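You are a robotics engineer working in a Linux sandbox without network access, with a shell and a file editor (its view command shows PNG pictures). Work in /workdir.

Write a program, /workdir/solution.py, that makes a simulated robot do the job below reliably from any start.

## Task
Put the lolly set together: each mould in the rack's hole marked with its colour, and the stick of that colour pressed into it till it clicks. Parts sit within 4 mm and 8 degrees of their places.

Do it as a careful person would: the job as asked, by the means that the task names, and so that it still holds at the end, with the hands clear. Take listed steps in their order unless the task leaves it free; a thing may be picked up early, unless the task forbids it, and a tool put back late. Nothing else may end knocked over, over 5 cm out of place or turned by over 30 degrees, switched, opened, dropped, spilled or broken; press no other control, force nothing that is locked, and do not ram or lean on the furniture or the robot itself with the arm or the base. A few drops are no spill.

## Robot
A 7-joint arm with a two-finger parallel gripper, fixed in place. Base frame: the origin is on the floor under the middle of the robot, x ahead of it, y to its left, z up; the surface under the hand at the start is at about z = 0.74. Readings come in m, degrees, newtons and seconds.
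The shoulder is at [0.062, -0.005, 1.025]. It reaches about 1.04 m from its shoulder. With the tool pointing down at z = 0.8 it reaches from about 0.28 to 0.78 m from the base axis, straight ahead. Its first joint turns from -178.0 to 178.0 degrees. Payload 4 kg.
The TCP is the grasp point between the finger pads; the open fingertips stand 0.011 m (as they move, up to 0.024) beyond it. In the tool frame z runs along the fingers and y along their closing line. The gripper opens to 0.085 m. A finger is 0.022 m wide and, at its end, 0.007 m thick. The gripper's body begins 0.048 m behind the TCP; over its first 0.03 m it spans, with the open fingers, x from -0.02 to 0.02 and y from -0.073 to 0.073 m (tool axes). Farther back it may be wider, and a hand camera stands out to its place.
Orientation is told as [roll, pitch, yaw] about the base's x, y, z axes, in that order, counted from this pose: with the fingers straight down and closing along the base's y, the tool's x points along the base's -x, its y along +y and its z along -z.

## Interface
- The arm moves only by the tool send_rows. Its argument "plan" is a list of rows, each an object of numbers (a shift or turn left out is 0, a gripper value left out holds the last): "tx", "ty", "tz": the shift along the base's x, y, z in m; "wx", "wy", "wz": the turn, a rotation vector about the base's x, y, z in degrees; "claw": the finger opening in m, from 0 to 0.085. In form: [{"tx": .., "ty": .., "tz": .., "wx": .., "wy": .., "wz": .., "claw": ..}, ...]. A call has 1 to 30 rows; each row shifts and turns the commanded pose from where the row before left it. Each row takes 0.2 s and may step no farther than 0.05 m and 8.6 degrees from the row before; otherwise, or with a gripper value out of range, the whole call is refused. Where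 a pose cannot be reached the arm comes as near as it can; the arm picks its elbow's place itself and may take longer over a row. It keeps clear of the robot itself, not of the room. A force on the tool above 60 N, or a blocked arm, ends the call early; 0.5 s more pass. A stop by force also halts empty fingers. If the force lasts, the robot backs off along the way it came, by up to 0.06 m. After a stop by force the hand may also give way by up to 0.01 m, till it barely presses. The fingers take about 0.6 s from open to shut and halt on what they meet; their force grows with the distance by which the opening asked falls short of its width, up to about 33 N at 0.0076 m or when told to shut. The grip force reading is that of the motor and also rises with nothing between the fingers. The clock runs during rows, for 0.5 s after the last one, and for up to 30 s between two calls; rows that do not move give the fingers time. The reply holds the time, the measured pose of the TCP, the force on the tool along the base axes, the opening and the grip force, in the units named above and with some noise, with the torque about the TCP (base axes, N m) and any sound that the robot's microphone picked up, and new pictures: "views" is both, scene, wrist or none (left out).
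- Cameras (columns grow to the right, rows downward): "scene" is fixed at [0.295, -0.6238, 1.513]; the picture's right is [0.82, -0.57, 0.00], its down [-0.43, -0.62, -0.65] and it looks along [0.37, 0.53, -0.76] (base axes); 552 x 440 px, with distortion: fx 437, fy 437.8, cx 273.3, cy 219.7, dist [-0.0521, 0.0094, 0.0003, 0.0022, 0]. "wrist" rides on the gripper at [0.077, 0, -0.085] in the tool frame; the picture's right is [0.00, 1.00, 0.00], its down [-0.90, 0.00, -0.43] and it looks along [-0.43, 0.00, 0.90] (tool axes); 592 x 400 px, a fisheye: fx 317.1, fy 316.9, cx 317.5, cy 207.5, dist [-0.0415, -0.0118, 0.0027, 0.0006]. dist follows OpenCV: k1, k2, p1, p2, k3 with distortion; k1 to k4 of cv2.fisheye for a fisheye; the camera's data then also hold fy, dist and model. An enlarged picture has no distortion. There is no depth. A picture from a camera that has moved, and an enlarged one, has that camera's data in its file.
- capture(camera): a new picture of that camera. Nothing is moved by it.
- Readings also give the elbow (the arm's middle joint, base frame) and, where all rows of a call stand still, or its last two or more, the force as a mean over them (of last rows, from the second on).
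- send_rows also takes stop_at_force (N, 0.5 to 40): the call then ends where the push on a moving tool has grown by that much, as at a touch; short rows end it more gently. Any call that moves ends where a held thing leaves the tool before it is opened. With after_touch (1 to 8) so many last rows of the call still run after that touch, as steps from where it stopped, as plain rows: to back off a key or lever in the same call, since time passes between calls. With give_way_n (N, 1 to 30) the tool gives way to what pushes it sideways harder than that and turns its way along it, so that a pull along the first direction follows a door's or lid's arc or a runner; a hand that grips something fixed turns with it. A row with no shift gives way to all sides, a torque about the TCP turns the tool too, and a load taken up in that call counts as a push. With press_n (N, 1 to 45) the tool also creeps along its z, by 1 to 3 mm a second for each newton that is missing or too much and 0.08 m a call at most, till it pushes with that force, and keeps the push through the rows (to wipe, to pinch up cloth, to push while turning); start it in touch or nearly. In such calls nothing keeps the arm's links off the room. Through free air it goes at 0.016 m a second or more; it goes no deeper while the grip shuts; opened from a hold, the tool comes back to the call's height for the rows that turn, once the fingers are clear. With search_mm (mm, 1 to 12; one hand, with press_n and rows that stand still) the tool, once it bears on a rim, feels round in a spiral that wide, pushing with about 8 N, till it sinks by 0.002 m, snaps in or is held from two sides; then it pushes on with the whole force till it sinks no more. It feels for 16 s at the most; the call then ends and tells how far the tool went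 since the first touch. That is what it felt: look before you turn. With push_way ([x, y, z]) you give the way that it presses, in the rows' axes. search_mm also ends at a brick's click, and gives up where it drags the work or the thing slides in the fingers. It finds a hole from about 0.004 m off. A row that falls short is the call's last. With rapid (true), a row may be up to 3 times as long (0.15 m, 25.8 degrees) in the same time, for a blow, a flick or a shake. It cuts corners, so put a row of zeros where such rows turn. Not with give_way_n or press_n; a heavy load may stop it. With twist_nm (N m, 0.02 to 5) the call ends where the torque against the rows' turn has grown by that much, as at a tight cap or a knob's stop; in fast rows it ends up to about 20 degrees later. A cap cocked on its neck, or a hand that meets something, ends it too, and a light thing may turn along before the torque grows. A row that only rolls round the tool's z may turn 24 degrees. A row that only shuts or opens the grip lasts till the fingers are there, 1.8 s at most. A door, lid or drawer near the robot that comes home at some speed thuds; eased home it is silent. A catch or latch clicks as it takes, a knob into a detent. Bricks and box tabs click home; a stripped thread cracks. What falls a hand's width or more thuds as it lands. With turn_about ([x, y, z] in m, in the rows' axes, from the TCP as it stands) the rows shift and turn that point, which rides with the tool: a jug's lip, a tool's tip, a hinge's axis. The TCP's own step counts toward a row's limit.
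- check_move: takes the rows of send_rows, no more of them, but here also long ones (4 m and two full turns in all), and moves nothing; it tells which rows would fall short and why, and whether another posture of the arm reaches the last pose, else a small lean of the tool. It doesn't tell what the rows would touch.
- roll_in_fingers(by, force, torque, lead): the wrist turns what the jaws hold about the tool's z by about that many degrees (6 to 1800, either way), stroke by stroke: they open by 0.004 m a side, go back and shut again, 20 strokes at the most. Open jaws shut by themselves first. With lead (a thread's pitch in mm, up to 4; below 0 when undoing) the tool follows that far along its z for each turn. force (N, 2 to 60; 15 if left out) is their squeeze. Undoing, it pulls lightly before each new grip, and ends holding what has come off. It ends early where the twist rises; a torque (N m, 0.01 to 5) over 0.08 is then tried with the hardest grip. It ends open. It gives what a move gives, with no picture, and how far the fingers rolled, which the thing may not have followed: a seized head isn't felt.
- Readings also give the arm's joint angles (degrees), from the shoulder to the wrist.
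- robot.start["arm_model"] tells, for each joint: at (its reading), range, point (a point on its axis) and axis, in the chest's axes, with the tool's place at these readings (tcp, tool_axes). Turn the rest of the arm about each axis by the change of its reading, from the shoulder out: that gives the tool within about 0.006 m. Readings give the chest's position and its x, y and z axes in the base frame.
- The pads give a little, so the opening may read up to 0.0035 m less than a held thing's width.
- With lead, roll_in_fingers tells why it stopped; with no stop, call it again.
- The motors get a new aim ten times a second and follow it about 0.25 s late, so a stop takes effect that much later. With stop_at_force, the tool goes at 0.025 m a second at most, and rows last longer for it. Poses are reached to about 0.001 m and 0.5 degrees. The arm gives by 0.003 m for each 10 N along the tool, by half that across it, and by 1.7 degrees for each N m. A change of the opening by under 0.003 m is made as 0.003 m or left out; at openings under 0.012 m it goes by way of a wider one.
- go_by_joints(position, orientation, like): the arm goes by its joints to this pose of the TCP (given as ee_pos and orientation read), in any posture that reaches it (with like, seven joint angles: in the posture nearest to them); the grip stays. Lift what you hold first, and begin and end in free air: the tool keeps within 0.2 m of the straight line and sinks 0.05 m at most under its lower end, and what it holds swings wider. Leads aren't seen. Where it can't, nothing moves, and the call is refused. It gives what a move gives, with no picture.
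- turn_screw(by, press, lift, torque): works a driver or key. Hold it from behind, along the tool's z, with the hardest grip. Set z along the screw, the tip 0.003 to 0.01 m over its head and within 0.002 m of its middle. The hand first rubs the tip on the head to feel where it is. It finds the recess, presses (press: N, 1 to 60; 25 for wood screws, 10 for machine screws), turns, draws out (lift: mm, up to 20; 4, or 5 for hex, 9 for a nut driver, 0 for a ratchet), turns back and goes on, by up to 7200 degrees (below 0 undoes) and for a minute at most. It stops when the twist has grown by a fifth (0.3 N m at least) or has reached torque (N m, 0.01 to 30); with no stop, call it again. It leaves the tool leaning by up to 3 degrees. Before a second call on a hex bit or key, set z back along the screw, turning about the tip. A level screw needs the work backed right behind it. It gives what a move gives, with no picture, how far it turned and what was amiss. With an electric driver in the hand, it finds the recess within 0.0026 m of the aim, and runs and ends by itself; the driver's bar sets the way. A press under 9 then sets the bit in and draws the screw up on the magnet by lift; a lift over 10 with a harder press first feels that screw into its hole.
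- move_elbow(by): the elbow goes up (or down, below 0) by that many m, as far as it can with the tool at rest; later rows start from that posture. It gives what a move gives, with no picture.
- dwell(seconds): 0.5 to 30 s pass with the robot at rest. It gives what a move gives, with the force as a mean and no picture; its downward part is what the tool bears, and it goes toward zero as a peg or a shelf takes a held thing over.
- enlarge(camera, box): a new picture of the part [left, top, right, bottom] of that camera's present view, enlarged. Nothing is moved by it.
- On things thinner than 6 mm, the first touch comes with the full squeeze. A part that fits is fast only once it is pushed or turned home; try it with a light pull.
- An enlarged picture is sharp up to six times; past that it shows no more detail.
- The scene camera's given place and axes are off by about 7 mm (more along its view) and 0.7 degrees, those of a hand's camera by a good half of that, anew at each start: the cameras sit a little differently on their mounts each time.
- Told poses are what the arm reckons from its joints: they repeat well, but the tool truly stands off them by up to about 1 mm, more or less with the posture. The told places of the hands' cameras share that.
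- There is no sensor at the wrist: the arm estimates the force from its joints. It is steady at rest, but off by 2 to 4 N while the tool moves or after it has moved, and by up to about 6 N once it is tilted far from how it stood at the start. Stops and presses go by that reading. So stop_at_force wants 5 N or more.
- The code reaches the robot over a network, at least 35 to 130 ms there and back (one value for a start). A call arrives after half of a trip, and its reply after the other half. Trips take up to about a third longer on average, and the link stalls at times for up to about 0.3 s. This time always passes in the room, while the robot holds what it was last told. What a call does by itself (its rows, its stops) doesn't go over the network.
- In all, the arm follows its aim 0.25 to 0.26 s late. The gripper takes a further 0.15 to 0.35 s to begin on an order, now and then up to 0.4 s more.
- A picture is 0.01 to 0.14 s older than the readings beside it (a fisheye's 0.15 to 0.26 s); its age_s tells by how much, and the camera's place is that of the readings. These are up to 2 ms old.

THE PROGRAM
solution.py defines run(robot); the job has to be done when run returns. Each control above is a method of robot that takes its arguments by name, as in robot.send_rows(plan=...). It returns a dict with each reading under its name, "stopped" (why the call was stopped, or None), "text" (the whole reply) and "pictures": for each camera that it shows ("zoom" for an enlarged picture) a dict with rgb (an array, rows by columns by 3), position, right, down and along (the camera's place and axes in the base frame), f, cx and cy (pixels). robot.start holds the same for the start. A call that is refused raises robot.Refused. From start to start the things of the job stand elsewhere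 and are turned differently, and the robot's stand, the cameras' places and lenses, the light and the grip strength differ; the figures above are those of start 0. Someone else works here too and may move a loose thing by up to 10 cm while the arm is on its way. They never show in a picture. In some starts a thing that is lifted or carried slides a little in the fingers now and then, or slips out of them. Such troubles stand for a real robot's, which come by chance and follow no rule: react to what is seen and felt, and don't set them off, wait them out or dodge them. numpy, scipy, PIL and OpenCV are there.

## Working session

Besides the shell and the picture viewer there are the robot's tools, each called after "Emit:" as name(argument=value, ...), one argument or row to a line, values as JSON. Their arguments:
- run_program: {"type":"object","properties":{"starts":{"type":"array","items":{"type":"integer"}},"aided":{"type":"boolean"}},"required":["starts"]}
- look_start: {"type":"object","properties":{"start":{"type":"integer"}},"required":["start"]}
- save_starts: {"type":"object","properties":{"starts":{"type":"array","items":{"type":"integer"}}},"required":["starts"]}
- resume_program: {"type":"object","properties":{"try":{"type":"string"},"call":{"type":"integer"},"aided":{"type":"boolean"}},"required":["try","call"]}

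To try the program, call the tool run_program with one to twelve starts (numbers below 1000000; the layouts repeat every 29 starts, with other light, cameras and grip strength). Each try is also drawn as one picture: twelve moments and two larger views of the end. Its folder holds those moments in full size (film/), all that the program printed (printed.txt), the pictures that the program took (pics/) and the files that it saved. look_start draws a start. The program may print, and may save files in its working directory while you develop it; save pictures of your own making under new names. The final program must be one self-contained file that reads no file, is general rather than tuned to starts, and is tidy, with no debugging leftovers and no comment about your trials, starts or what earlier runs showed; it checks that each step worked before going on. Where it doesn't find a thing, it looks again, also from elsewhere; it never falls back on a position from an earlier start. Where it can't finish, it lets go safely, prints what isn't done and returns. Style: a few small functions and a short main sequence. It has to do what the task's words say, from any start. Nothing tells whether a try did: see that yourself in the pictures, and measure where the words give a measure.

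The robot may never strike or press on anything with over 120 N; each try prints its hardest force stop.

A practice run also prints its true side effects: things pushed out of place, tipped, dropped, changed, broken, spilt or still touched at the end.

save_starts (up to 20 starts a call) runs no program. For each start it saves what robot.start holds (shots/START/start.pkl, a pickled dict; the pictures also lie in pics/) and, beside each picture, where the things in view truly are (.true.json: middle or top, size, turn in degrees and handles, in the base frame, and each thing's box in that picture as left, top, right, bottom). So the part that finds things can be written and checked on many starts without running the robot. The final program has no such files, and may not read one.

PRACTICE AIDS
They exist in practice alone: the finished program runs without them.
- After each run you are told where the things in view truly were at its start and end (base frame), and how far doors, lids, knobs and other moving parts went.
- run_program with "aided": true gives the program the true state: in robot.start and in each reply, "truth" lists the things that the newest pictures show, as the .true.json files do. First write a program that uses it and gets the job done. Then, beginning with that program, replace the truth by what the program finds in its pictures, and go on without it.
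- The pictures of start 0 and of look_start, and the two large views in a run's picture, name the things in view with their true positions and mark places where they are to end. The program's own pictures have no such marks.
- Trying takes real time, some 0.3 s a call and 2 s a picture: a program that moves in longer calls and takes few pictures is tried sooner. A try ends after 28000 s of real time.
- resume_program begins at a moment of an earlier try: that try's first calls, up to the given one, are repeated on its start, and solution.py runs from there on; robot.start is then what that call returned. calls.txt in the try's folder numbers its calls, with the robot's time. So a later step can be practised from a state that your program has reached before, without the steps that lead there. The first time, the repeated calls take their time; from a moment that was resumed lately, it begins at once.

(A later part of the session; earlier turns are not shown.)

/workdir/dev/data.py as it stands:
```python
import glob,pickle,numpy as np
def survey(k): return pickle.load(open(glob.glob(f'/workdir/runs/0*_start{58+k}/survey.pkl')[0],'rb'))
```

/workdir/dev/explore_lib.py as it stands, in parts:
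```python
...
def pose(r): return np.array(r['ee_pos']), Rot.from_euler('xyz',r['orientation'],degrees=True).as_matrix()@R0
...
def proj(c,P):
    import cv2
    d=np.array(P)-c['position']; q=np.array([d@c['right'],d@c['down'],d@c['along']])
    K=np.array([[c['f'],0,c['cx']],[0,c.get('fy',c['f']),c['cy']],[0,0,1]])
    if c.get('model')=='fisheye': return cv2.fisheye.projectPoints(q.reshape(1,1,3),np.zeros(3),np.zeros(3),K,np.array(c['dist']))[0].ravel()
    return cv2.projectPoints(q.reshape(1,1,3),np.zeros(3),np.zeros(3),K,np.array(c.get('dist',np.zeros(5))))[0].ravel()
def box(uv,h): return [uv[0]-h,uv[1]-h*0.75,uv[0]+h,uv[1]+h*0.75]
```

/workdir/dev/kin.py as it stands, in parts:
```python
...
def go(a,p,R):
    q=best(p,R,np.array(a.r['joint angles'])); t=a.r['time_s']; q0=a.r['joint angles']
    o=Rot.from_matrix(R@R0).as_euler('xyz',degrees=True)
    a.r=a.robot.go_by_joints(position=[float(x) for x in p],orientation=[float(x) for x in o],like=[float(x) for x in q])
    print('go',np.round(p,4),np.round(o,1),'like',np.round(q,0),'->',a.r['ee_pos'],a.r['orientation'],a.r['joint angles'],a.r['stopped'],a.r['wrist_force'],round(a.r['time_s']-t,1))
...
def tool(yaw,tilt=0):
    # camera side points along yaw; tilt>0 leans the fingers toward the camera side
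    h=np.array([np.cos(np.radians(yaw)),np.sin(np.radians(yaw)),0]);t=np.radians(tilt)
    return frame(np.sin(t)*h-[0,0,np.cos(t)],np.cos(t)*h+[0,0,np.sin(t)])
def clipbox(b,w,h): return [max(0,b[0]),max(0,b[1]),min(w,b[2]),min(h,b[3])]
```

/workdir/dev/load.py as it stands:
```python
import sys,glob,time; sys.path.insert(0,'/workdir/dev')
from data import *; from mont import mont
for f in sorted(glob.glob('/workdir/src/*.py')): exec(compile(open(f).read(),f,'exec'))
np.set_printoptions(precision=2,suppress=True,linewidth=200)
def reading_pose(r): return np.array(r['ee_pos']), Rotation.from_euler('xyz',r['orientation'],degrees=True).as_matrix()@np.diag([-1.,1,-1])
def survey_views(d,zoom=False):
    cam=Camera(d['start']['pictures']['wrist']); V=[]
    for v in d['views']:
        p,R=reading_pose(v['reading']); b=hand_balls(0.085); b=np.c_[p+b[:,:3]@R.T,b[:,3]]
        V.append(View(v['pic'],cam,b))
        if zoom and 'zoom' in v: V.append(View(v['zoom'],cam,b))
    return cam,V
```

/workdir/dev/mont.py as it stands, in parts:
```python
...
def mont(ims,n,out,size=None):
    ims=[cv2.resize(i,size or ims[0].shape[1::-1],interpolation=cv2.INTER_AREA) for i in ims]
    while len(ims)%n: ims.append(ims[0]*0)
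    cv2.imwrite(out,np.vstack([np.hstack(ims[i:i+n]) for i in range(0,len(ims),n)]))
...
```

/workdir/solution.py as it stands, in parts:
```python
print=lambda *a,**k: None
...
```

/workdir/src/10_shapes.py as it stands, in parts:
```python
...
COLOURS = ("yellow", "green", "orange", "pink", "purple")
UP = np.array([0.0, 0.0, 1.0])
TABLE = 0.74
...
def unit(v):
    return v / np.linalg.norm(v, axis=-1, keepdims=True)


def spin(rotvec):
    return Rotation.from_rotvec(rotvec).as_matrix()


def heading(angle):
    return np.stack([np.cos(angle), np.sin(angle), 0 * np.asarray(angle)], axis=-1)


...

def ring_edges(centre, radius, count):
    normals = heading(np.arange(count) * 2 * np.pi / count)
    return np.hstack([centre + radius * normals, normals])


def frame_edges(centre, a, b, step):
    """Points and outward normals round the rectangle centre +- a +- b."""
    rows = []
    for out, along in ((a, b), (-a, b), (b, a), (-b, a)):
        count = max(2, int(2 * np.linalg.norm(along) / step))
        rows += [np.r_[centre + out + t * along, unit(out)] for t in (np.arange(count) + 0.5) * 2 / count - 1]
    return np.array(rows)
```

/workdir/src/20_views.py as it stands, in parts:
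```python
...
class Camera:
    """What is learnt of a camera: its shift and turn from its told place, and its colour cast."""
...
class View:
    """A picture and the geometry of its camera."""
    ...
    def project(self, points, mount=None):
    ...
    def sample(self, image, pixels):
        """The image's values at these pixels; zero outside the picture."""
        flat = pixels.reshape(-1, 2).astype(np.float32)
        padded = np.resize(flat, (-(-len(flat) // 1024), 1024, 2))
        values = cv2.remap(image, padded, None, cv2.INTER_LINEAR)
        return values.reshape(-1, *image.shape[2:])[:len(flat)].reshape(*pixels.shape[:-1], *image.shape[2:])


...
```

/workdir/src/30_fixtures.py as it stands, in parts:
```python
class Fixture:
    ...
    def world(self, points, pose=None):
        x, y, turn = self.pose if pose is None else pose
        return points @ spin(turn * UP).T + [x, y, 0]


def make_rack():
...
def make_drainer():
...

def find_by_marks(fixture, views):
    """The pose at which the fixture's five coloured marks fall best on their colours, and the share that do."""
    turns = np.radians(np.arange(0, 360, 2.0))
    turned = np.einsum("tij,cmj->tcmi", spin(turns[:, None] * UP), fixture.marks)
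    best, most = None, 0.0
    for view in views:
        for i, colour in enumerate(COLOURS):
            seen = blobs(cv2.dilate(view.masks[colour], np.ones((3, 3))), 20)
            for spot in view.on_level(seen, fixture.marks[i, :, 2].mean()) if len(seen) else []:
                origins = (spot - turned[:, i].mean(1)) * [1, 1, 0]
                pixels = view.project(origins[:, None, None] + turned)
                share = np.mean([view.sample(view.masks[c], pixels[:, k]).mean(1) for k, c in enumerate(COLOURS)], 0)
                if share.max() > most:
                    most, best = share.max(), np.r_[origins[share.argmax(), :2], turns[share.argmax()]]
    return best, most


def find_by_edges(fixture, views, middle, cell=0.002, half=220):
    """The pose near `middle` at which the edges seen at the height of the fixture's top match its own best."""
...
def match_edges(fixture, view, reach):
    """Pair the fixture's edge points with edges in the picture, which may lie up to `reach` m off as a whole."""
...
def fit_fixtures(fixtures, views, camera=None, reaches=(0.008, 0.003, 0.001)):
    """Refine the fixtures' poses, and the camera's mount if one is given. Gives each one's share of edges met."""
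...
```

View /workdir/dev/a.png

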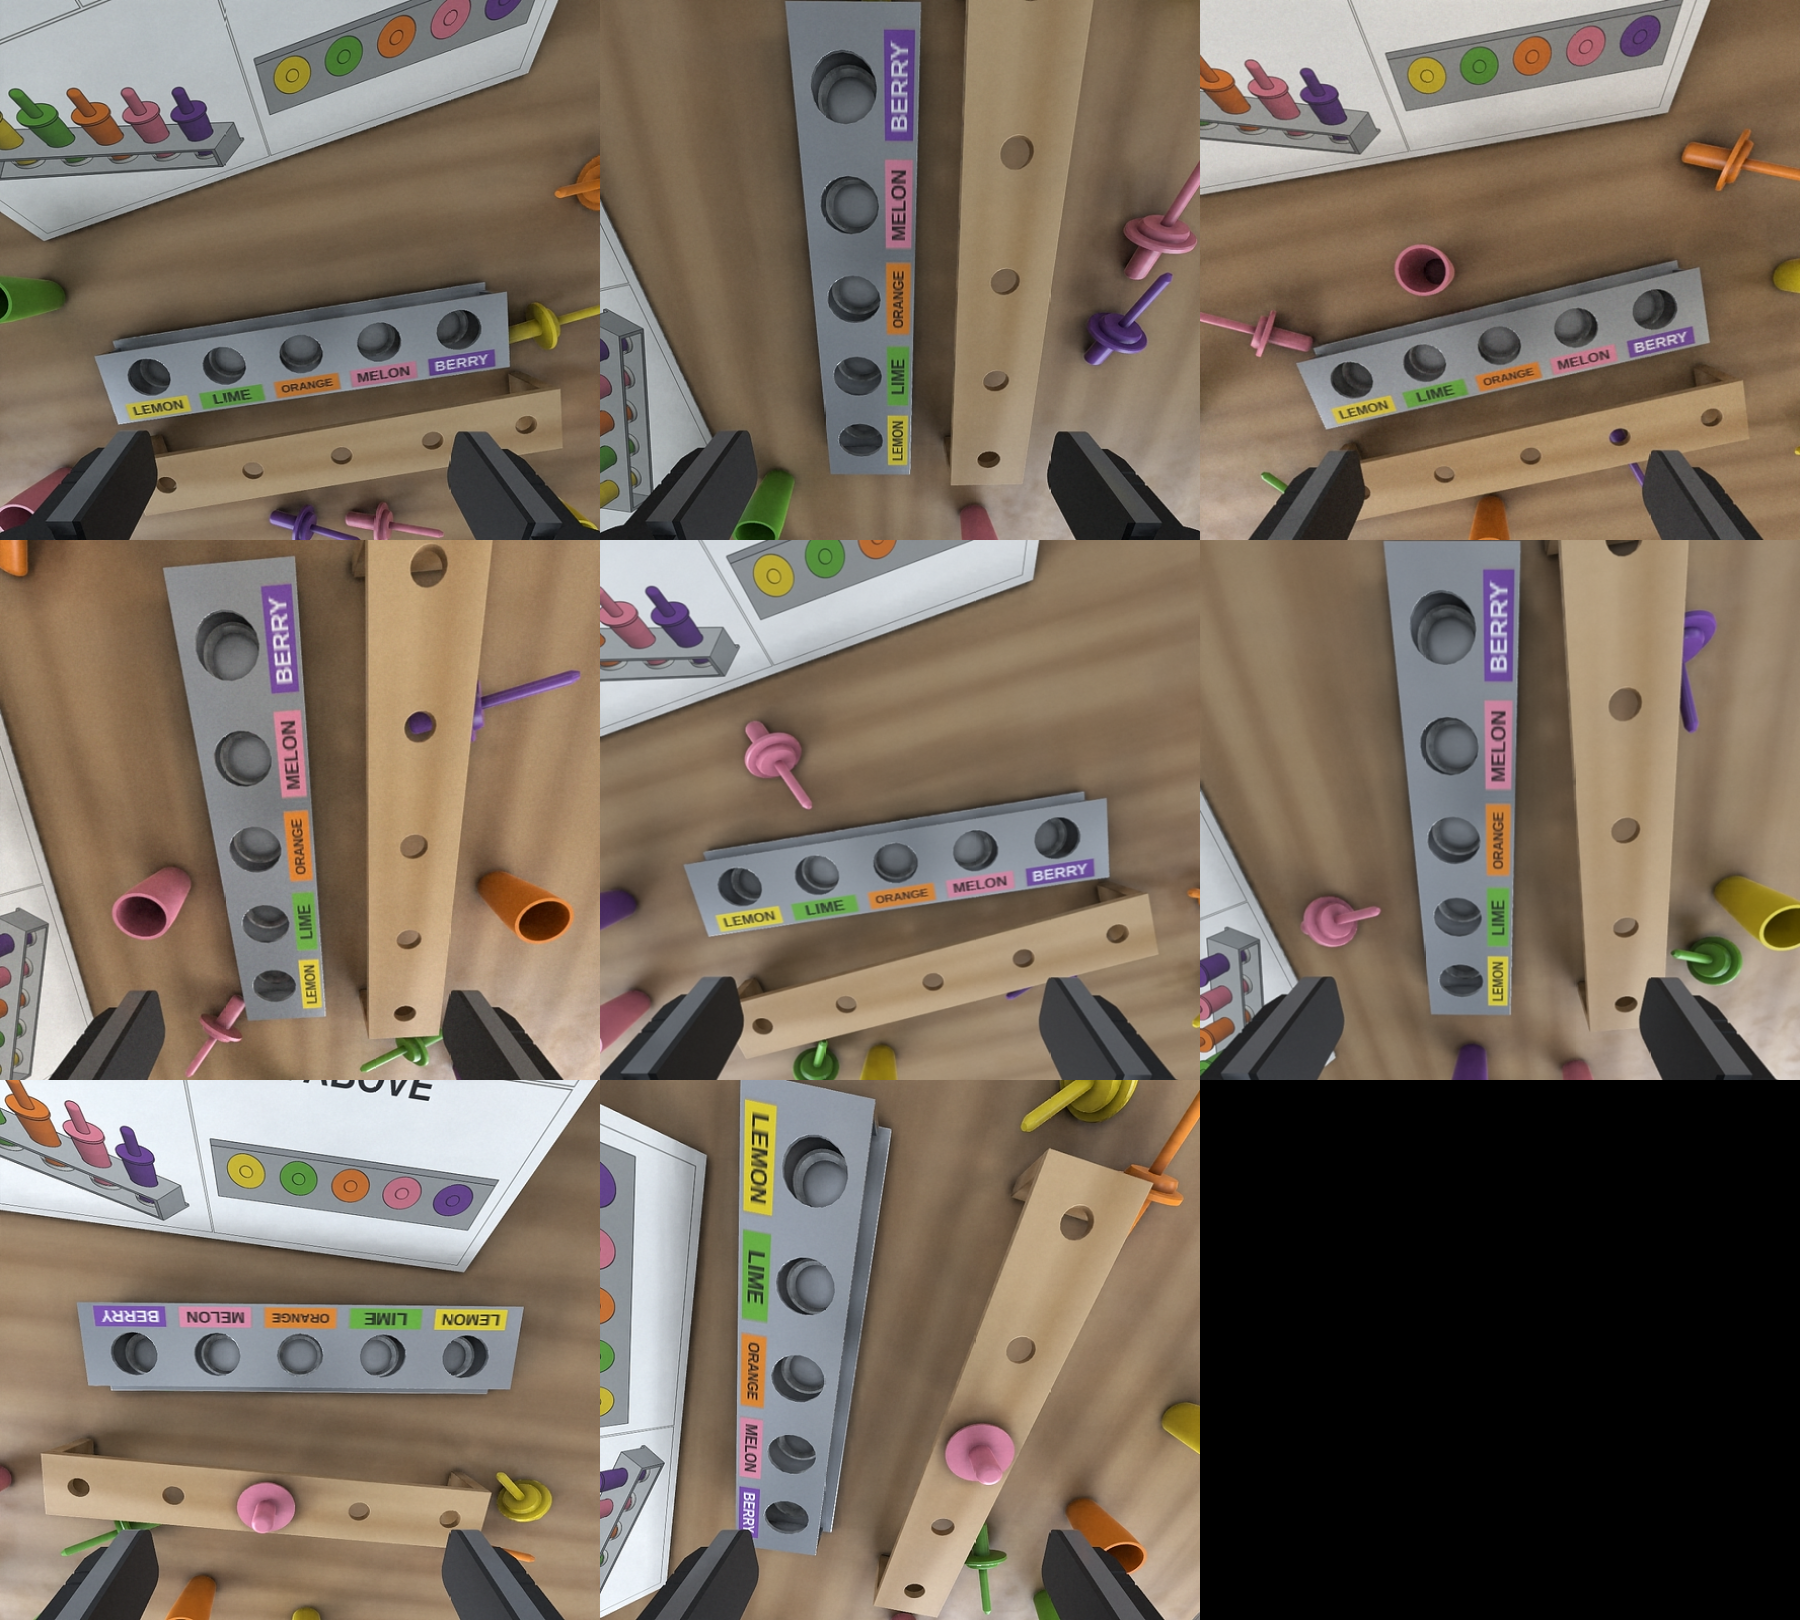

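```bash
cd /workdir; cat > dev/rect2.py <<'E'
from load import *
import pickle
def calib(k):
    d=survey(k); cam,V=survey_views(d,zoom=True); rack,dr=make_rack(),make_drainer()
    W=[v for v in V if v.fisheye]
    rack.pose,s1=find_by_marks(rack,W); fit_fixtures([rack],W,cam)
    dr.pose,s2=find_by_edges(dr,W,rack.pose[:2]*0.85); fit_fixtures([rack,dr],V,cam,(0.008,0.004,0.002,0.001))
    return d,cam,V,rack,dr
if __name__=='__main__':
  ims=[]
  for k in (0,8,5):
    d,cam,V,rack,dr=calib(k); T=d['truth']; print(list(T)); 
    n=[n for n in T if 'leaf' in n or 'instr' in n][0]; t=T[n]; print(t); 
    print([T[n] for n in T if 'tray' in n])
    R=spin(np.radians(t['yaw'])*UP); c=np.r_[t['centre'][:2],0]
    if R[:2,1]@c[:2]<0: R=R@np.diag([-1,-1,1]); print('flip')
    u,w=np.meshgrid(np.arange(-230,230),np.arange(310,-20,-1))
    P=np.stack([u,-96.5+w*np.sin(np.radians(27)),740+w*np.cos(np.radians(27))],-1)/1e3@R.T+c
    for v in (V[1],V[4]): 
        im=v.sample(v.rgb,v.project(P)).astype(np.uint8)[...,::-1].copy()
        for x in range(30,460,50): im[::4,x]=(0,0,255)
        for y in range(10,330,50): im[y,::4]=(0,0,255)
        ims.append(im)
  mont(ims,2,'dev/a.png',(690,495))
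E
python3 dev/rect2.py
```

```text
['lolly rack', 'yellow lolly mould', 'green lolly mould', 'orange lolly mould', 'pink lolly mould', 'purple lolly mould', 'yellow lolly stick', 'green lolly stick', 'orange lolly stick', 'pink lolly stick', 'purple lolly stick', 'stick drainer', 'ice cube tray', 'leaflet']
{'name': 'leaflet', 'centre': [0.901, -0.12, 0.873], 'size': [0.42, 0.193, 0.265], 'yaw': -83.0, 'tilt': 0, 'foot_top_z': [0.74, 1.005]}
[{'name': 'ice cube tray', 'centre': [0.899, 0.285, 0.756], 'size': [0.27, 0.105, 0.032], 'yaw': -6.0, 'tilt': 0, 'foot_top_z': [0.74, 0.772]}]
['lolly rack', 'yellow lolly mould', 'green lolly mould', 'orange lolly mould', 'pink lolly mould', 'purple lolly mould', 'yellow lolly stick', 'green lolly stick', 'orange lolly stick', 'pink lolly stick', 'purple lolly stick', 'stick drainer', 'leaflet']
{'name': 'leaflet', 'centre': [0.912, 0.14, 0.873], 'size': [0.42, 0.193, 0.265], 'yaw': -92.0, 'tilt': 0, 'foot_top_z': [0.74, 1.005]}
[]
['lolly rack', 'yellow lolly mould', 'green lolly mould', 'orange lolly mould', 'pink lolly mould', 'purple lolly mould', 'yellow lolly stick', 'green lolly stick', 'orange lolly stick', 'pink lolly stick', 'purple lolly stick', 'stick drainer', 'ice cube tray', 'leaflet']
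{'name': 'leaflet', 'centre': [0.929, -0.146, 0.873], 'size': [0.42, 0.193, 0.265], 'yaw': -89.0, 'tilt': 0, 'foot_top_z': [0.74, 1.005]}
[{'name': 'ice cube tray', 'centre': [0.899, 0.235, 0.756], 'size': [0.27, 0.105, 0.032], 'yaw': -6.0, 'tilt': 0, 'foot_top_z': [0.74, 0.772]}]
```

View /workdir/dev/a.png

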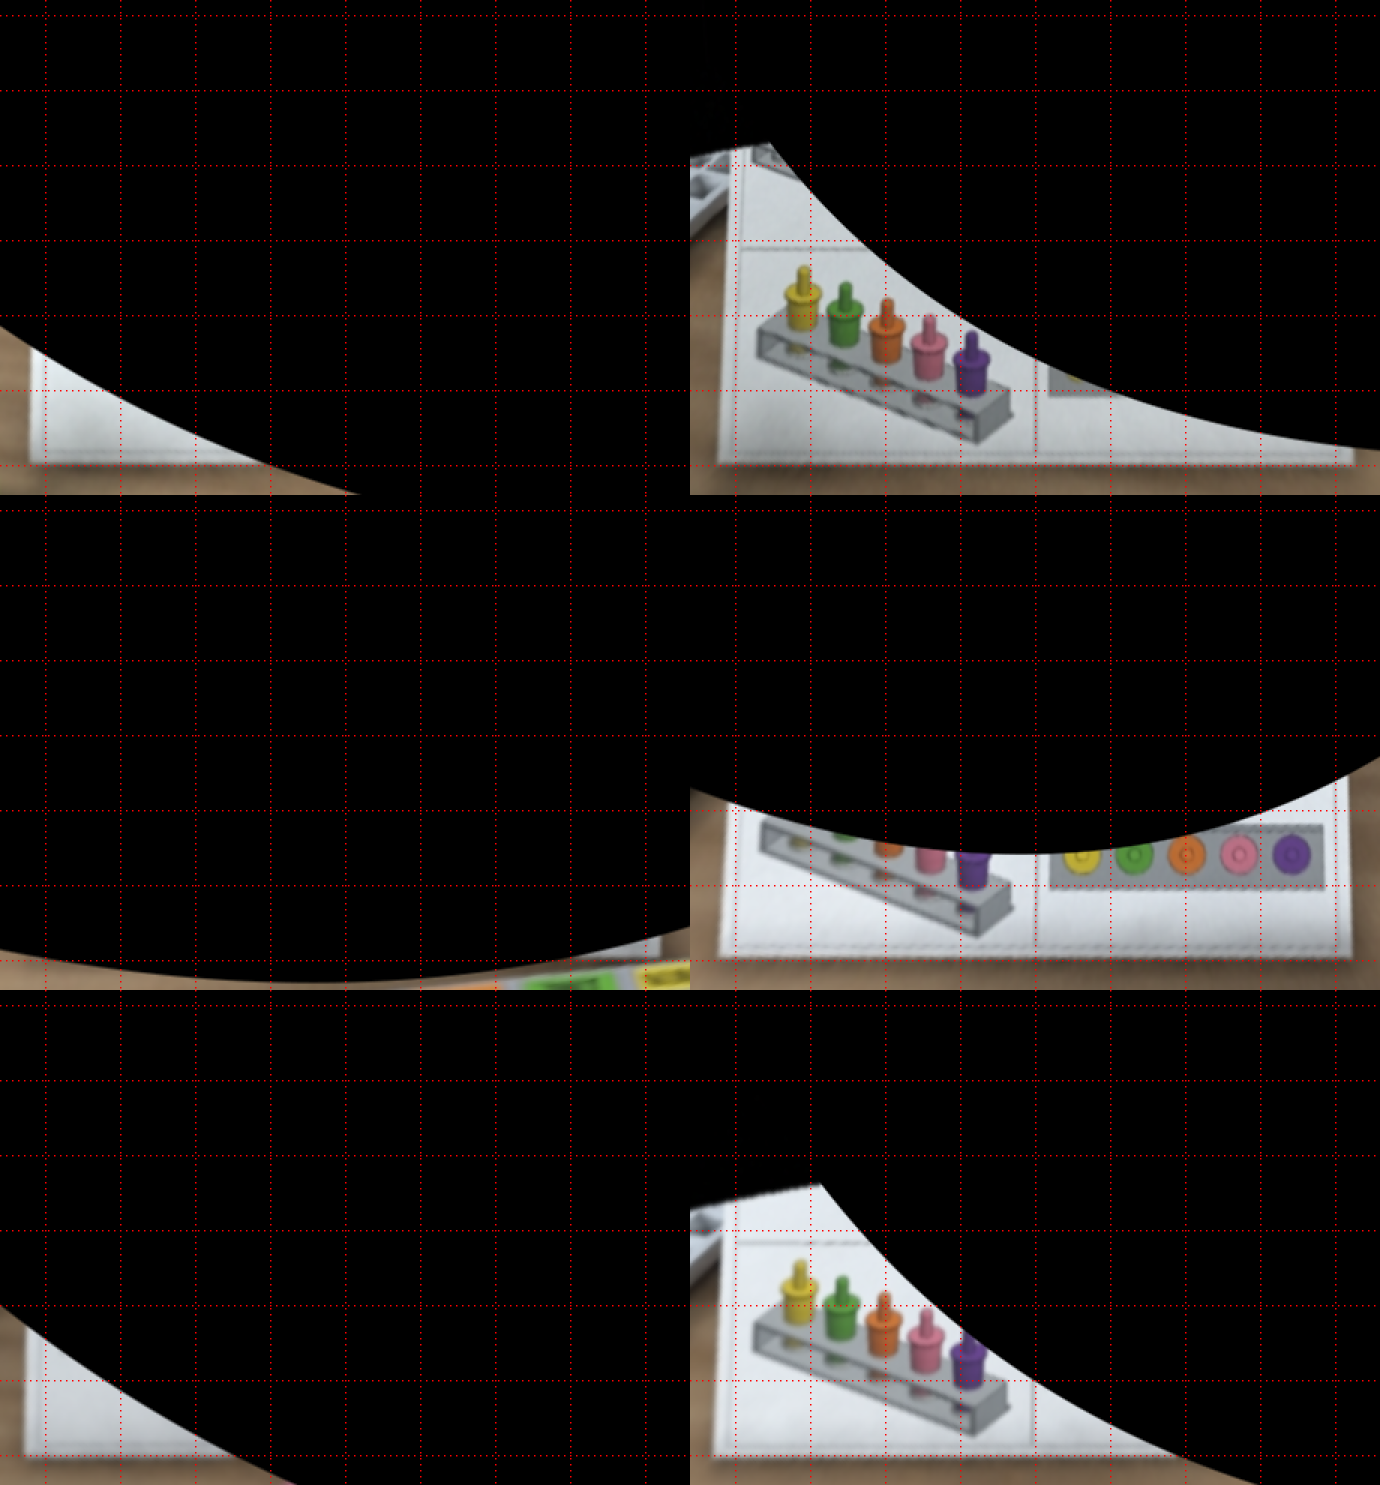

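```bash
cd /workdir; cat > dev/rect3.py <<'E'
from rect2 import *
ims=[];out=[]
for k in (8,2,12):
    d,cam,V,rack,dr=calib(k); T=d['truth']; t=T['leaflet']
    R=spin(np.radians(t['yaw'])*UP); c=np.r_[t['centre'][:2],0]
    u,w=np.meshgrid(np.arange(-230,230),np.arange(320,-10,-1))
    P=np.stack([u,-96.5+w*np.sin(np.radians(30)),740+w*np.cos(np.radians(30))],-1)/1e3@R.T+c
    sc=d['start']['pictures']['scene']; S=View(sc,Camera(sc))
    for v in (V[5],S):
        im=cv2.resize(v.sample(v.rgb,v.project(P)).astype(np.uint8)[...,::-1],None,fx=1.5,fy=1.5)
        for x in range(30,460,50): im[::4,int(x*1.5)]=(0,0,255)
        for y in range(20,330,50): im[int(y*1.5),::4]=(0,0,255)
        ims.append(im)
    if k in (8,2):
      for f,z,hv in ((rack,.784,50),(dr,.804,40)):
        u,w=np.meshgrid(np.arange(-200,200,.25),np.arange(hv,-hv,-.25))
        P=f.world(np.stack([u/1e3,w/1e3,0*u+z],-1)); acc=0;n=1e-3
        for v in V:
            if v.fisheye: continue
            px=v.project(P); o=v.sample(v.open,px)[...,None]; acc=acc+v.sample(v.rgb,px)*o; n=n+o
        im=(acc/n).astype(np.uint8)[...,::-1].copy()
        for e in f.edges: cv2.circle(im,(int((e[0]*1e3+200)*4),int((hv-e[1]*1e3)*4)),1,(0,0,255),-1)
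        out.append(im)
mont(ims,2,'dev/a.png'); cv2.imwrite('dev/b.png',np.vstack(out))
E
python3 dev/rect3.py
```

```text
(no output)
```

View /workdir/dev/a.png

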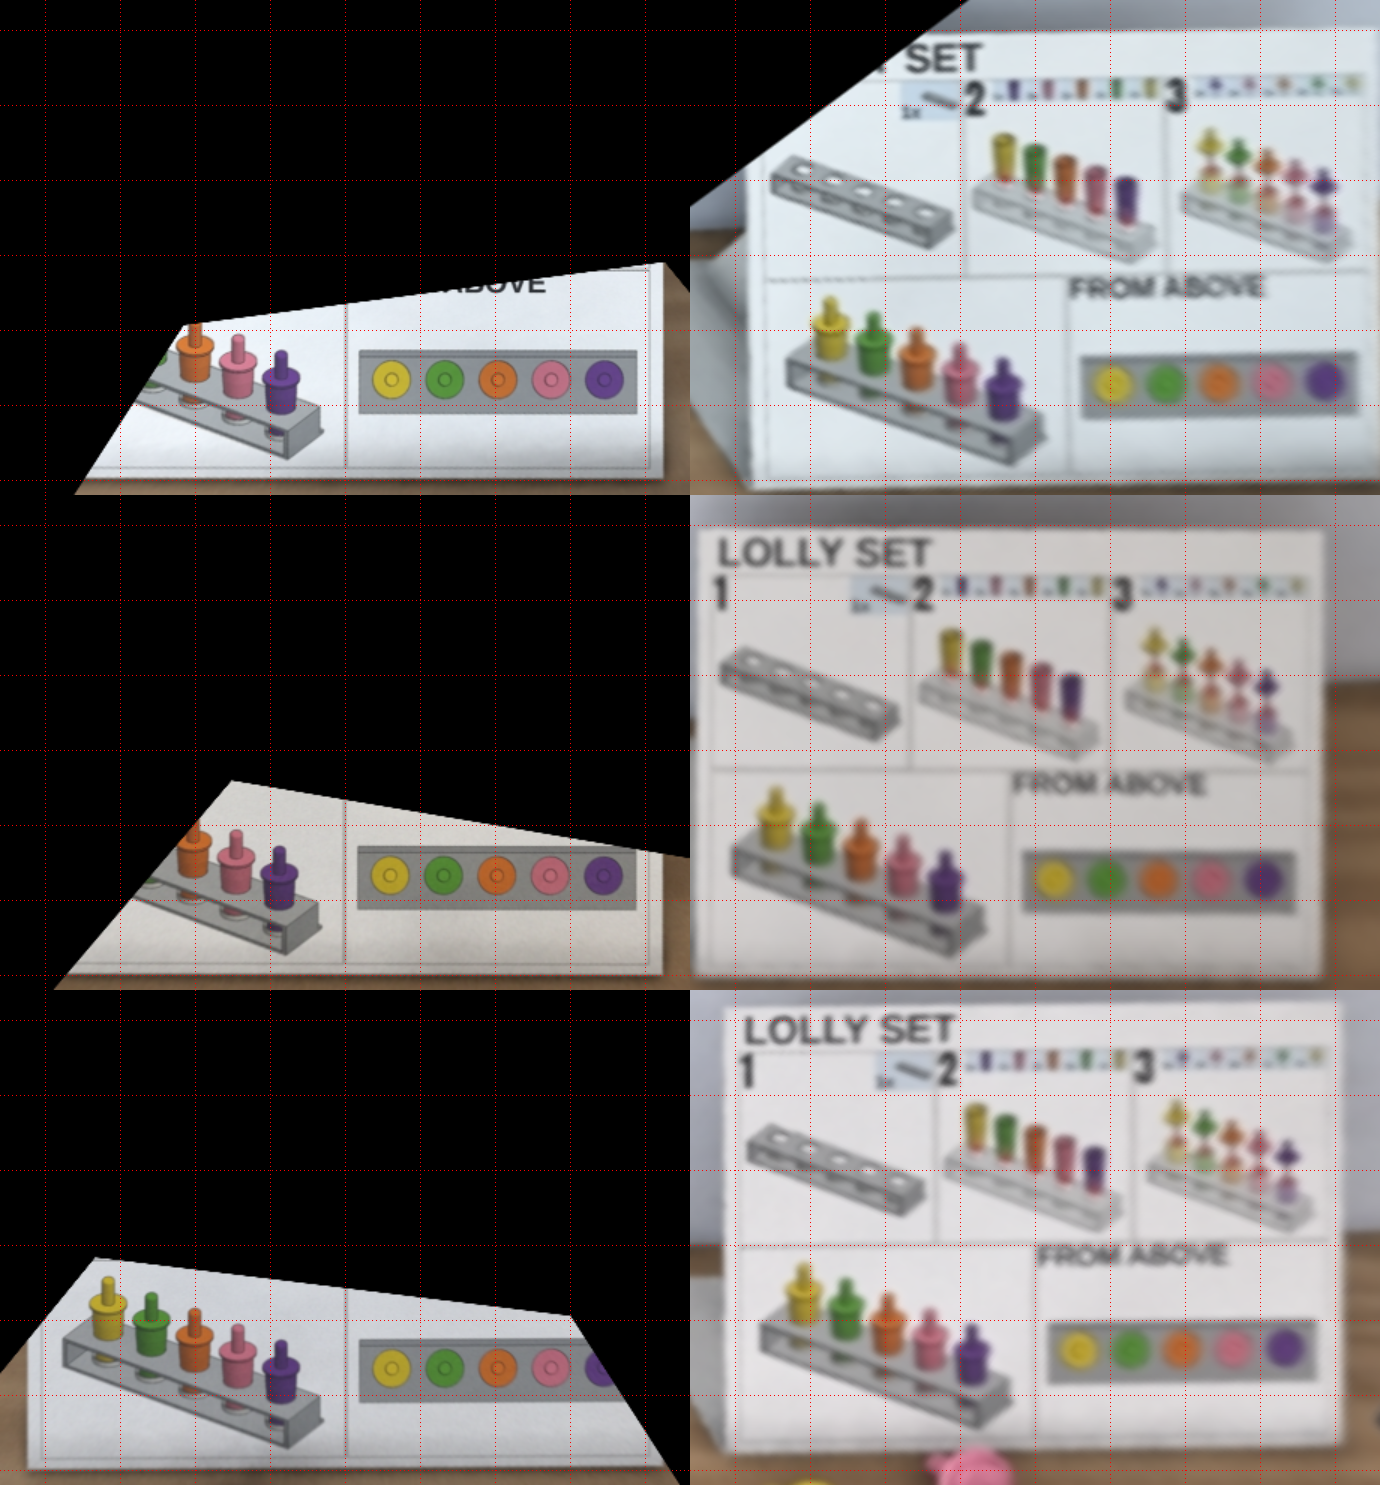

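View /workdir/dev/b.png

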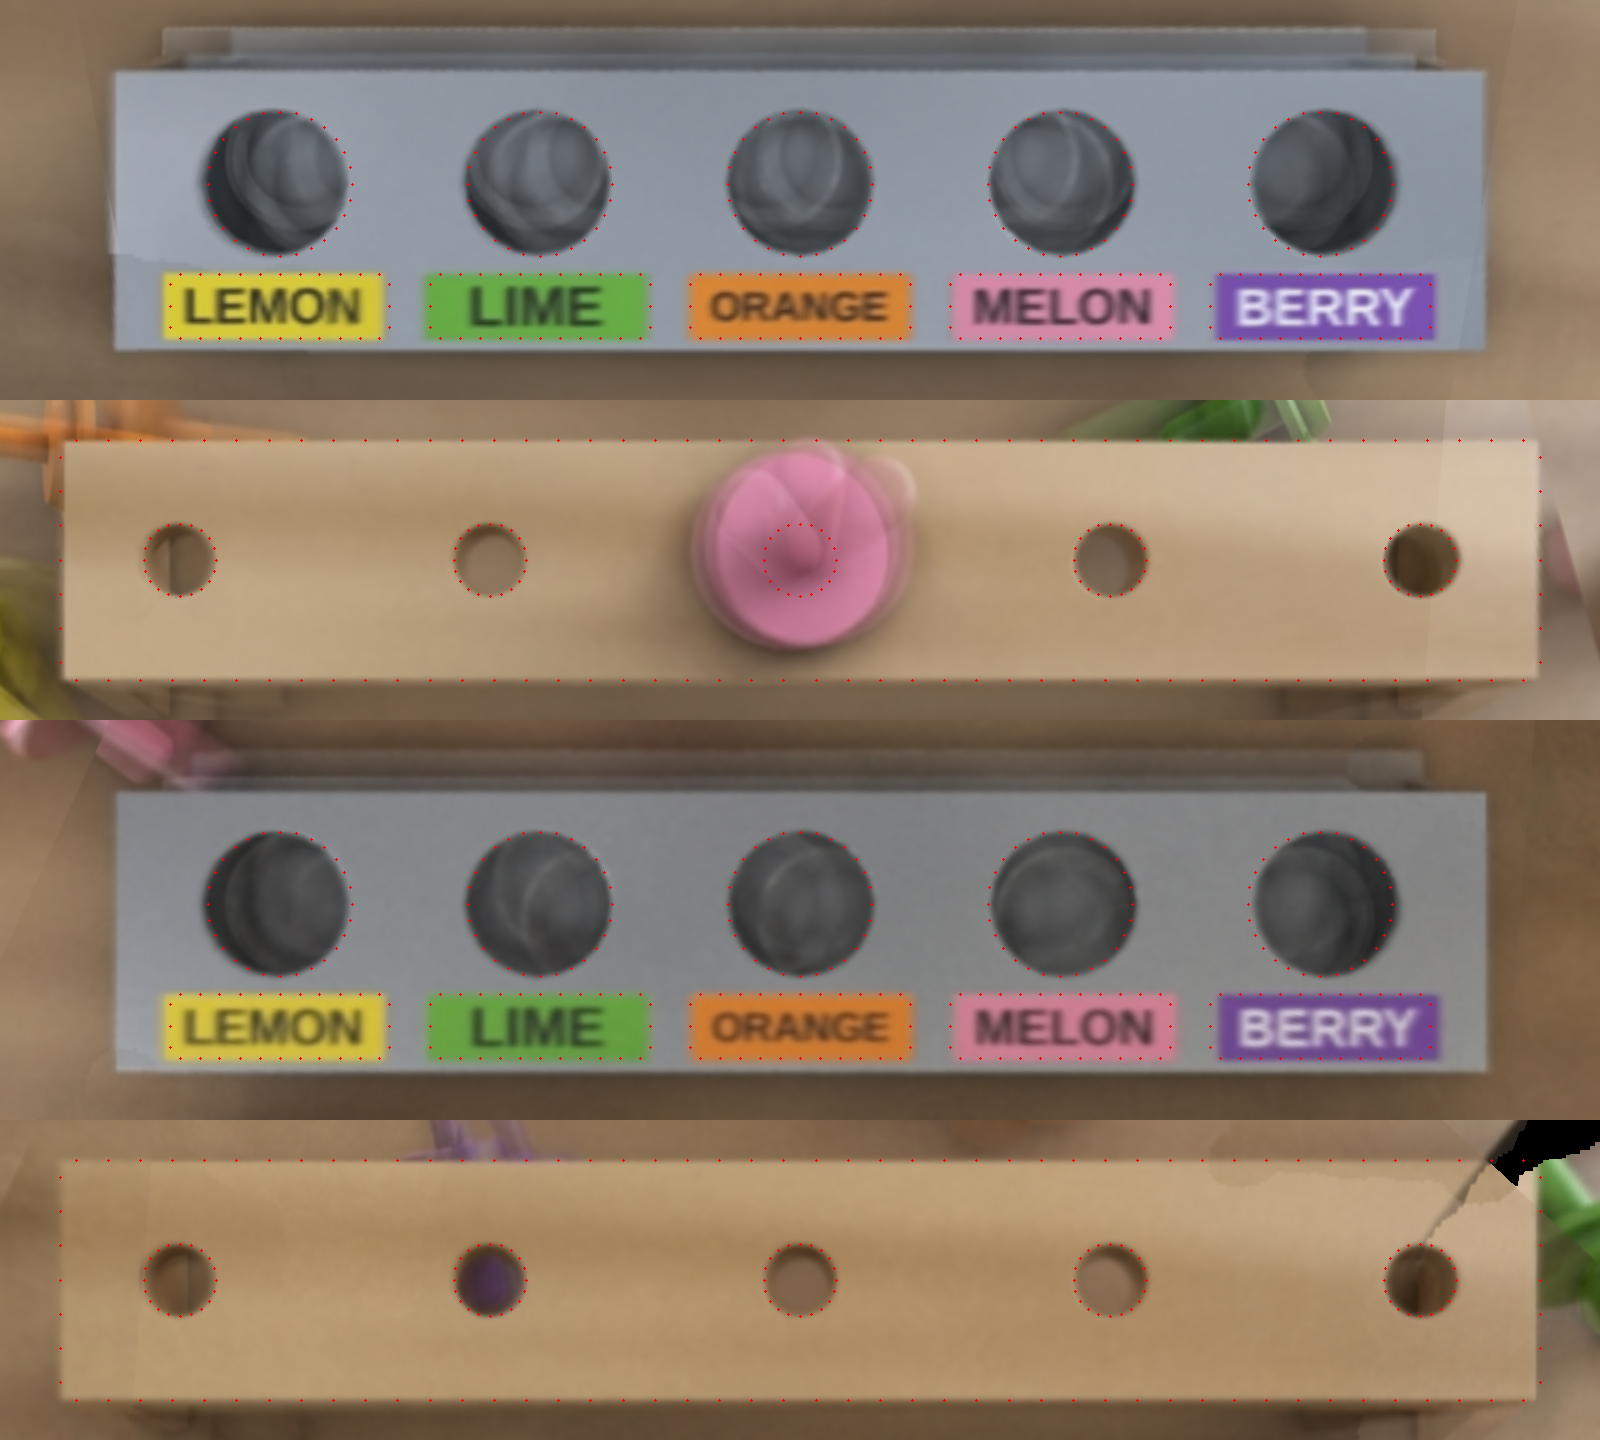

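```bash
cd /workdir; cat > dev/dims.py <<'E'
from rect2 import *
def build(p):
    pitch,hr,lv,lu,lw,pu,pf,pb,z,dp,dh,du,dv,dz=p/1e3
    holes=np.array([[pitch*i,0,z] for i in range(-2,3)])
    def fr(c,a,b,n,m):
        a=np.array([a,0,0]);b=np.array([0,b,0]);rows=[]
        for out,al,cn in((a,b,m),(-a,b,m),(b,a,n),(-b,a,n)): rows+=[np.r_[c+out+t*al,unit(out)] for t in (np.arange(cn)+.5)*2/cn-1]
        return np.array(rows)
    e=[ring_edges(h,hr,28) for h in holes]+[fr(h-[0,lv,0],lu,lw,8,2) for h in holes]+[fr(np.array([0,(pb-pf)/2,z]),pu,(pb+pf)/2,40,8)]
    h2=np.array([[dp*i,0,dz] for i in range(-2,3)])
    f=[ring_edges(h,dh,20) for h in h2]+[fr(h2[2],du,dv,46,7)]
    return np.vstack(e),np.vstack(f)
P0=np.array([65.7,18.2,30.7,28,8,172,41.5,28.3,784,77.7,9,185,30,804])
def one(k):
    d,cam,V,rack,dr=calib(k); rack.pose[:2]=rack.world(np.array([0,.004,0]))[:2]; p=P0.copy(); F=[rack,dr]
    V=[v for v in V if not v.fisheye]+[V[1]]
    for it in range(3):
        rack.edges,dr.edges=build(p)
        pairs=[(i,m) for i,f in enumerate(F) for v in V if (m:=match_edges(f,v,0.001))]
        def res(x):
            E=build(x[12:]*1e3)
            return np.concatenate([np.sum((v.project(F[i].world(E[i][w,:3],x[3*i:3*i+3]),x[6:12])-fo)*n,1) for i,(v,w,fo,n,_) in pairs]+[(x[[20,25]]-[.784,.804])*3])
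        s=least_squares(res,np.r_[rack.pose,dr.pose,cam.mount,p/1e3],loss='cauchy',f_scale=0.0003,x_scale=0.001); x=s.x
        rack.pose,dr.pose,cam.mount,p=x[:3],x[3:6],x[6:12],x[12:]*1e3
    T=d['truth']
    return np.r_[p,(spin(-rack.pose[2]*UP)@np.r_[rack.pose[:2]-T['lolly rack']['centre'][:2],0])[:2]*1e3,np.median(np.abs(s.fun))*1e3]
from multiprocessing import Pool
cv2.setNumThreads(1)
A=np.array(Pool(2).map(one,range(0,29,2))); print(np.median(A,0)); print(A.std(0)); print(A[:,-3:].T)
E
OMP_NUM_THREADS=1 python3 dev/dims.py
```

```text
[ 65.87  18.11  30.98  27.59   8.26 171.75  42.07  28.01 785.51  77.88   8.93 184.71  29.87 805.45  -0.23   2.77   0.15]
[0.14 0.06 0.15 0.08 0.02 0.35 0.13 0.06 1.04 0.16 0.05 0.41 0.07 0.94 1.13 0.81 0.01]
[[ 0.54 -0.43 -0.53 -0.23 -1.34 -0.35 -0.1   1.94  0.54  2.13 -1.12  1.18 -0.23 -1.87  1.3 ]
 [ 3.04  2.77  1.28  2.2   3.52  2.61  4.25  2.08  2.86  3.12  1.39  2.09  2.71  3.55  3.66]
 [ 0.14  0.14  0.14  0.14  0.15  0.16  0.15  0.14  0.15  0.14  0.15  0.14  0.15  0.15  0.15]]
```

```bash
cd /workdir; python3 - <<'E'
import re
s=open('src/30_fixtures.py').read()
head='''class Box:
    """A solid box: its middle, its half sizes and its axes as columns."""

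    def __init__(self, middle, half, axes=np.eye(3)):
        self.middle, self.half, self.axes = np.array(middle), np.array(half), axes

    def distance(self, points):
        return outside(np.abs((points - self.middle) @ self.axes) - self.half)

    def hit(self, origin, rays):
        """How far along each ray the box begins; infinite where the ray misses it."""
        start, steps = (origin - self.middle) @ self.axes, rays @ self.axes + 1e-12
        ends = np.stack([(-self.half - start) / steps, (self.half - start) / steps])
        near, far = ends.min(0).max(-1), ends.max(0).min(-1)
        return np.where((near <= far) & (far > 0), near, np.inf)


class Fixture:
    """A thing that stands flat on the table at a pose (x, y, turn). In its own axes it has edges to be seen on
    one face, solid boxes, holes, and for each colour a printed patch with some points in it."""

    def __init__(self, edges, boxes, holes=None, patches=None, marks=None, face=UP):
        self.edges, self.own_boxes, self.holes = np.vstack(edges), boxes, holes
        self.own_patches, self.marks, self.face, self.pose = patches, marks, face, None

    def world(self, points, pose=None):
        x, y, turn = self.pose if pose is None else pose
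        return points @ spin(turn * UP).T + [x, y, 0]

    def placed(self, box):
        return Box(self.world(box.middle), box.half, spin(self.pose[2] * UP) @ box.axes)

    def boxes(self):
        return [] if self.pose is None else [self.placed(box) for box in self.own_boxes]

    def patches(self, colour):
        return [] if self.pose is None or not self.own_patches else [self.placed(self.own_patches[COLOURS.index(colour)])]


def make_rack():
    x, y = np.eye(3)[:2]
    holes = np.array([[0.066 * i, 0, 0.784] for i in range(-2, 3)])
    labels = holes - 0.031 * y
    edges = [ring_edges(h, 0.01815, 28) for h in holes] + [frame_edges(c, 0.0276 * x, 0.0083 * y, 0.006) for c in labels]
    edges.append(frame_edges(holes[2] - 0.007 * y, 0.172 * x, 0.035 * y, 0.008))
    boxes = [Box([0, -0.007, 0.762], [0.172, 0.035, 0.022]), Box([0, 0, 0.743], [0.172, 0.036, 0.003])]
    marks = labels[:, None] + np.array([u * x + v * y for u in (-0.024, 0, 0.024) for v in (-0.005, 0.005)])
    return Fixture(edges, boxes, holes, [Box(c, [0.030, 0.0105, 0.0005]) for c in labels], marks)


def make_drainer():
    x, y = np.eye(3)[:2]
    holes = np.array([[0.078 * i, 0, 0.804] for i in range(-2, 3)])
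    edges = [ring_edges(h, 0.009, 20) for h in holes] + [frame_edges(holes[2], 0.185 * x, 0.03 * y, 0.008)]
    boxes = [Box([0, 0, 0.800], [0.185, 0.03, 0.004])] + [Box([u, 0, 0.768], [0.005, 0.03, 0.028]) for u in (-0.18, 0.18)]
    return Fixture(edges, boxes, holes)


def make_leaflet():
    axes = spin(np.radians([60, 0, 0]))
    x, y, face = axes.T
    foot = np.array([0, -0.0965, TABLE])
    dots = np.array([foot + (0.102 + 0.0355 * i) * x + 0.067 * y for i in range(-2, 3)])
    edges = [ring_edges(d, 0.0125, 16, axes) for d in dots] + [frame_edges(foot + 0.151 * y, 0.2115 * x, 0.15 * y, 0.01)]
    marks = dots[:, None] + ring_edges(0, 0.008, 6, axes)[:, :3]
    sheet = Box(foot + 0.153 * y, [0.215, 0.155, 0.001], axes)
    return Fixture(edges, [Box(sheet.middle - 0.085 * face, [0.212, 0.153, 0.085], axes)], None, [sheet] * 5, marks, face)


'''
s=head+s[s.index('def find_by_marks'):]
open('src/30_fixtures.py','w').write(s)
s=open('src/10_shapes.py').read()
s=s.replace('''def ring_edges(centre, radius, count):
    normals = heading(np.arange(count) * 2 * np.pi / count)
''','''def outside(gaps):
    """The signed distance from a box-like solid, given the signed distance along each of its axes."""
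    return np.sqrt(np.sum(np.maximum(gaps, 0) ** 2, axis=-1)) + np.minimum(gaps.max(-1), 0)


def ring_edges(centre, radius, count, axes=np.eye(3)):
    """Points and outward normals round a circle in the plane of the first two axes."""
    normals = heading(np.arange(count) * 2 * np.pi / count) @ axes.T
''')
open('src/10_shapes.py','w').write(s)
E
cat > dev/dims2.py <<'E'
from load import *
d=survey(0)
cam,V=survey_views(d,zoom=True); rack,dr=make_rack(),make_drainer()
W=[v for v in V if v.fisheye]
rack.pose,s1=find_by_marks(rack,W); fit_fixtures([rack],W,cam)
dr.pose,s2=find_by_edges(dr,W,rack.pose[:2]*0.85); print(fit_fixtures([rack,dr],V,cam,(0.008,0.004,0.002,0.001)),rack.pose,dr.pose,cam.mount)
E
python3 dev/dims2.py
cat > dev/exp1.py <<'E'
def run(robot):
    a=A(robot); out=[]
    def shot(p,R,target,half):
        go(a,np.array(p),R); a.r=robot.dwell(seconds=0.5); r=robot.capture(camera='wrist'); pic=r['pictures']['wrist']
        rd={k:v for k,v in a.r.items() if k!='pictures'}; out.append(dict(pic=pic,reading=rd))
        for t,h in zip(target,half):
            u=proj(pic,t); z=robot.enlarge(camera='wrist',box=[int(b) for b in clipbox([u[0]-h,u[1]-h,u[0]+h,u[1]+h],592,400)])
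            out.append(dict(pic=z['pictures']['zoom'],reading=rd))
    def aim(cam,target,yawup=None):
        look=np.array(target)-cam; look/=np.linalg.norm(look); yaw=np.degrees(np.arctan2(look[1],look[0])); tilt=np.degrees(np.arccos(-look[2]))+20
        R=tool(yaw,tilt); return np.array(cam)-R@[0.077,0,-0.085],R
    go(a,[0.5,-0.1,1.05],tool(0,10))
    shot([0.68,-0.37,0.87],tool(-10,25),[[0.73,-0.378,0.767]],[110])
    go(a,[0.5,-0.3,1.0],tool(0,10))
    shot([0.44,-0.36,0.88],tool(-45,70),[[0.509,-0.423,0.779]],[110])
    go(a,[0.45,-0.3,1.0],tool(30,50))
    shot([0.45,-0.25,0.88],tool(50,75),[[0.52,-0.27,0.77],[0.62,-0.27,0.77],[0.54,0.05,0.77]],[90,90,60])
    go(a,[0.45,-0.2,1.05],tool(0,30))
    pickle.dump(dict(start=robot.start,views=out),open('close.pkl','wb'))
E
(echo 'print=lambda *a,**k: None'; cat dev/explore_lib.py dev/kin.py dev/exp1.py) > solution.py
```

```text
[0.85 0.93] [ 0.63 -0.12  4.68] [ 0.53 -0.14  1.57] [-0.    0.    0.01 -0.    0.   -0.  ]
```

Emit:
run_program(
  starts=[0],
  aided=true,
)

```text
start 0: the program ran to its end; ended at 40 s after 18 calls; force stops 0; side effects: none; picture: runs/011_start0/film.png
truly, at the start (base frame, m): lolly rack middle [0.63, -0.12, 0.762], turned -92.0 degrees; yellow lolly mould middle [0.414, -0.32, 0.779], turned -123.0 degrees; green lolly mould middle [0.731, 0.094, 0.779], turned -59.0 degrees; orange lolly mould middle [0.509, -0.423, 0.779], turned 30.0 degrees; pink lolly mould middle [0.529, 0.152, 0.779], turned -110.0 degrees; purple lolly mould middle [0.712, 0.234, 0.779], turned 4.0 degrees; yellow lolly stick middle [0.615, -0.341, 0.765], turned 99.0 degrees; green lolly stick middle [0.567, 0.254, 0.767], turned -39.0 degrees; orange lolly stick middle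 [0.73, -0.378, 0.767], turned -30.0 degrees; pink lolly stick middle [0.417, -0.17, 0.767], turned 155.0 degrees; purple lolly stick middle [0.43, -0.091, 0.767], turned 145.0 degrees
truly, at the end (base frame, m): lolly rack middle [0.63, -0.12, 0.762], turned -92.0 degrees; yellow lolly mould middle [0.414, -0.32, 0.779], turned -123.0 degrees; green lolly mould middle [0.731, 0.094, 0.779], turned -59.0 degrees; orange lolly mould middle [0.509, -0.423, 0.779], turned 30.0 degrees; pink lolly mould middle [0.529, 0.152, 0.779], turned -110.0 degrees; purple lolly mould middle [0.712, 0.234, 0.779], turned 4.0 degrees; yellow lolly stick middle [0.615, -0.341, 0.765], turned 99.0 degrees; green lolly stick middle [0.567, 0.254, 0.767], turned -39.0 degrees; orange lolly stick middle [0.73, -0.378, 0.767], turned -30.0 degrees; pink lolly stick middle [0.417, -0.17, 0.767], turned 155.0 degrees; purple lolly stick middle [0.43, -0.091, 0.767], turned 145.0 degrees; stick drainer middle [0.534, -0.135, 0.772], turned -90.0 degrees
```

```bash
cd /workdir; cat > dev/z.py <<'E'
from load import *
d=pickle.load(open('runs/011_start0/close.pkl','rb'))
mont([v['pic']['rgb'][...,::-1] for v in d['views'] if v['pic'].get('model')!='fisheye']+[d['views'][-4]['pic']['rgb'][...,::-1]],3,'dev/a.png',(592,592))
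E
python3 dev/z.py
```

```text
(no output)
```

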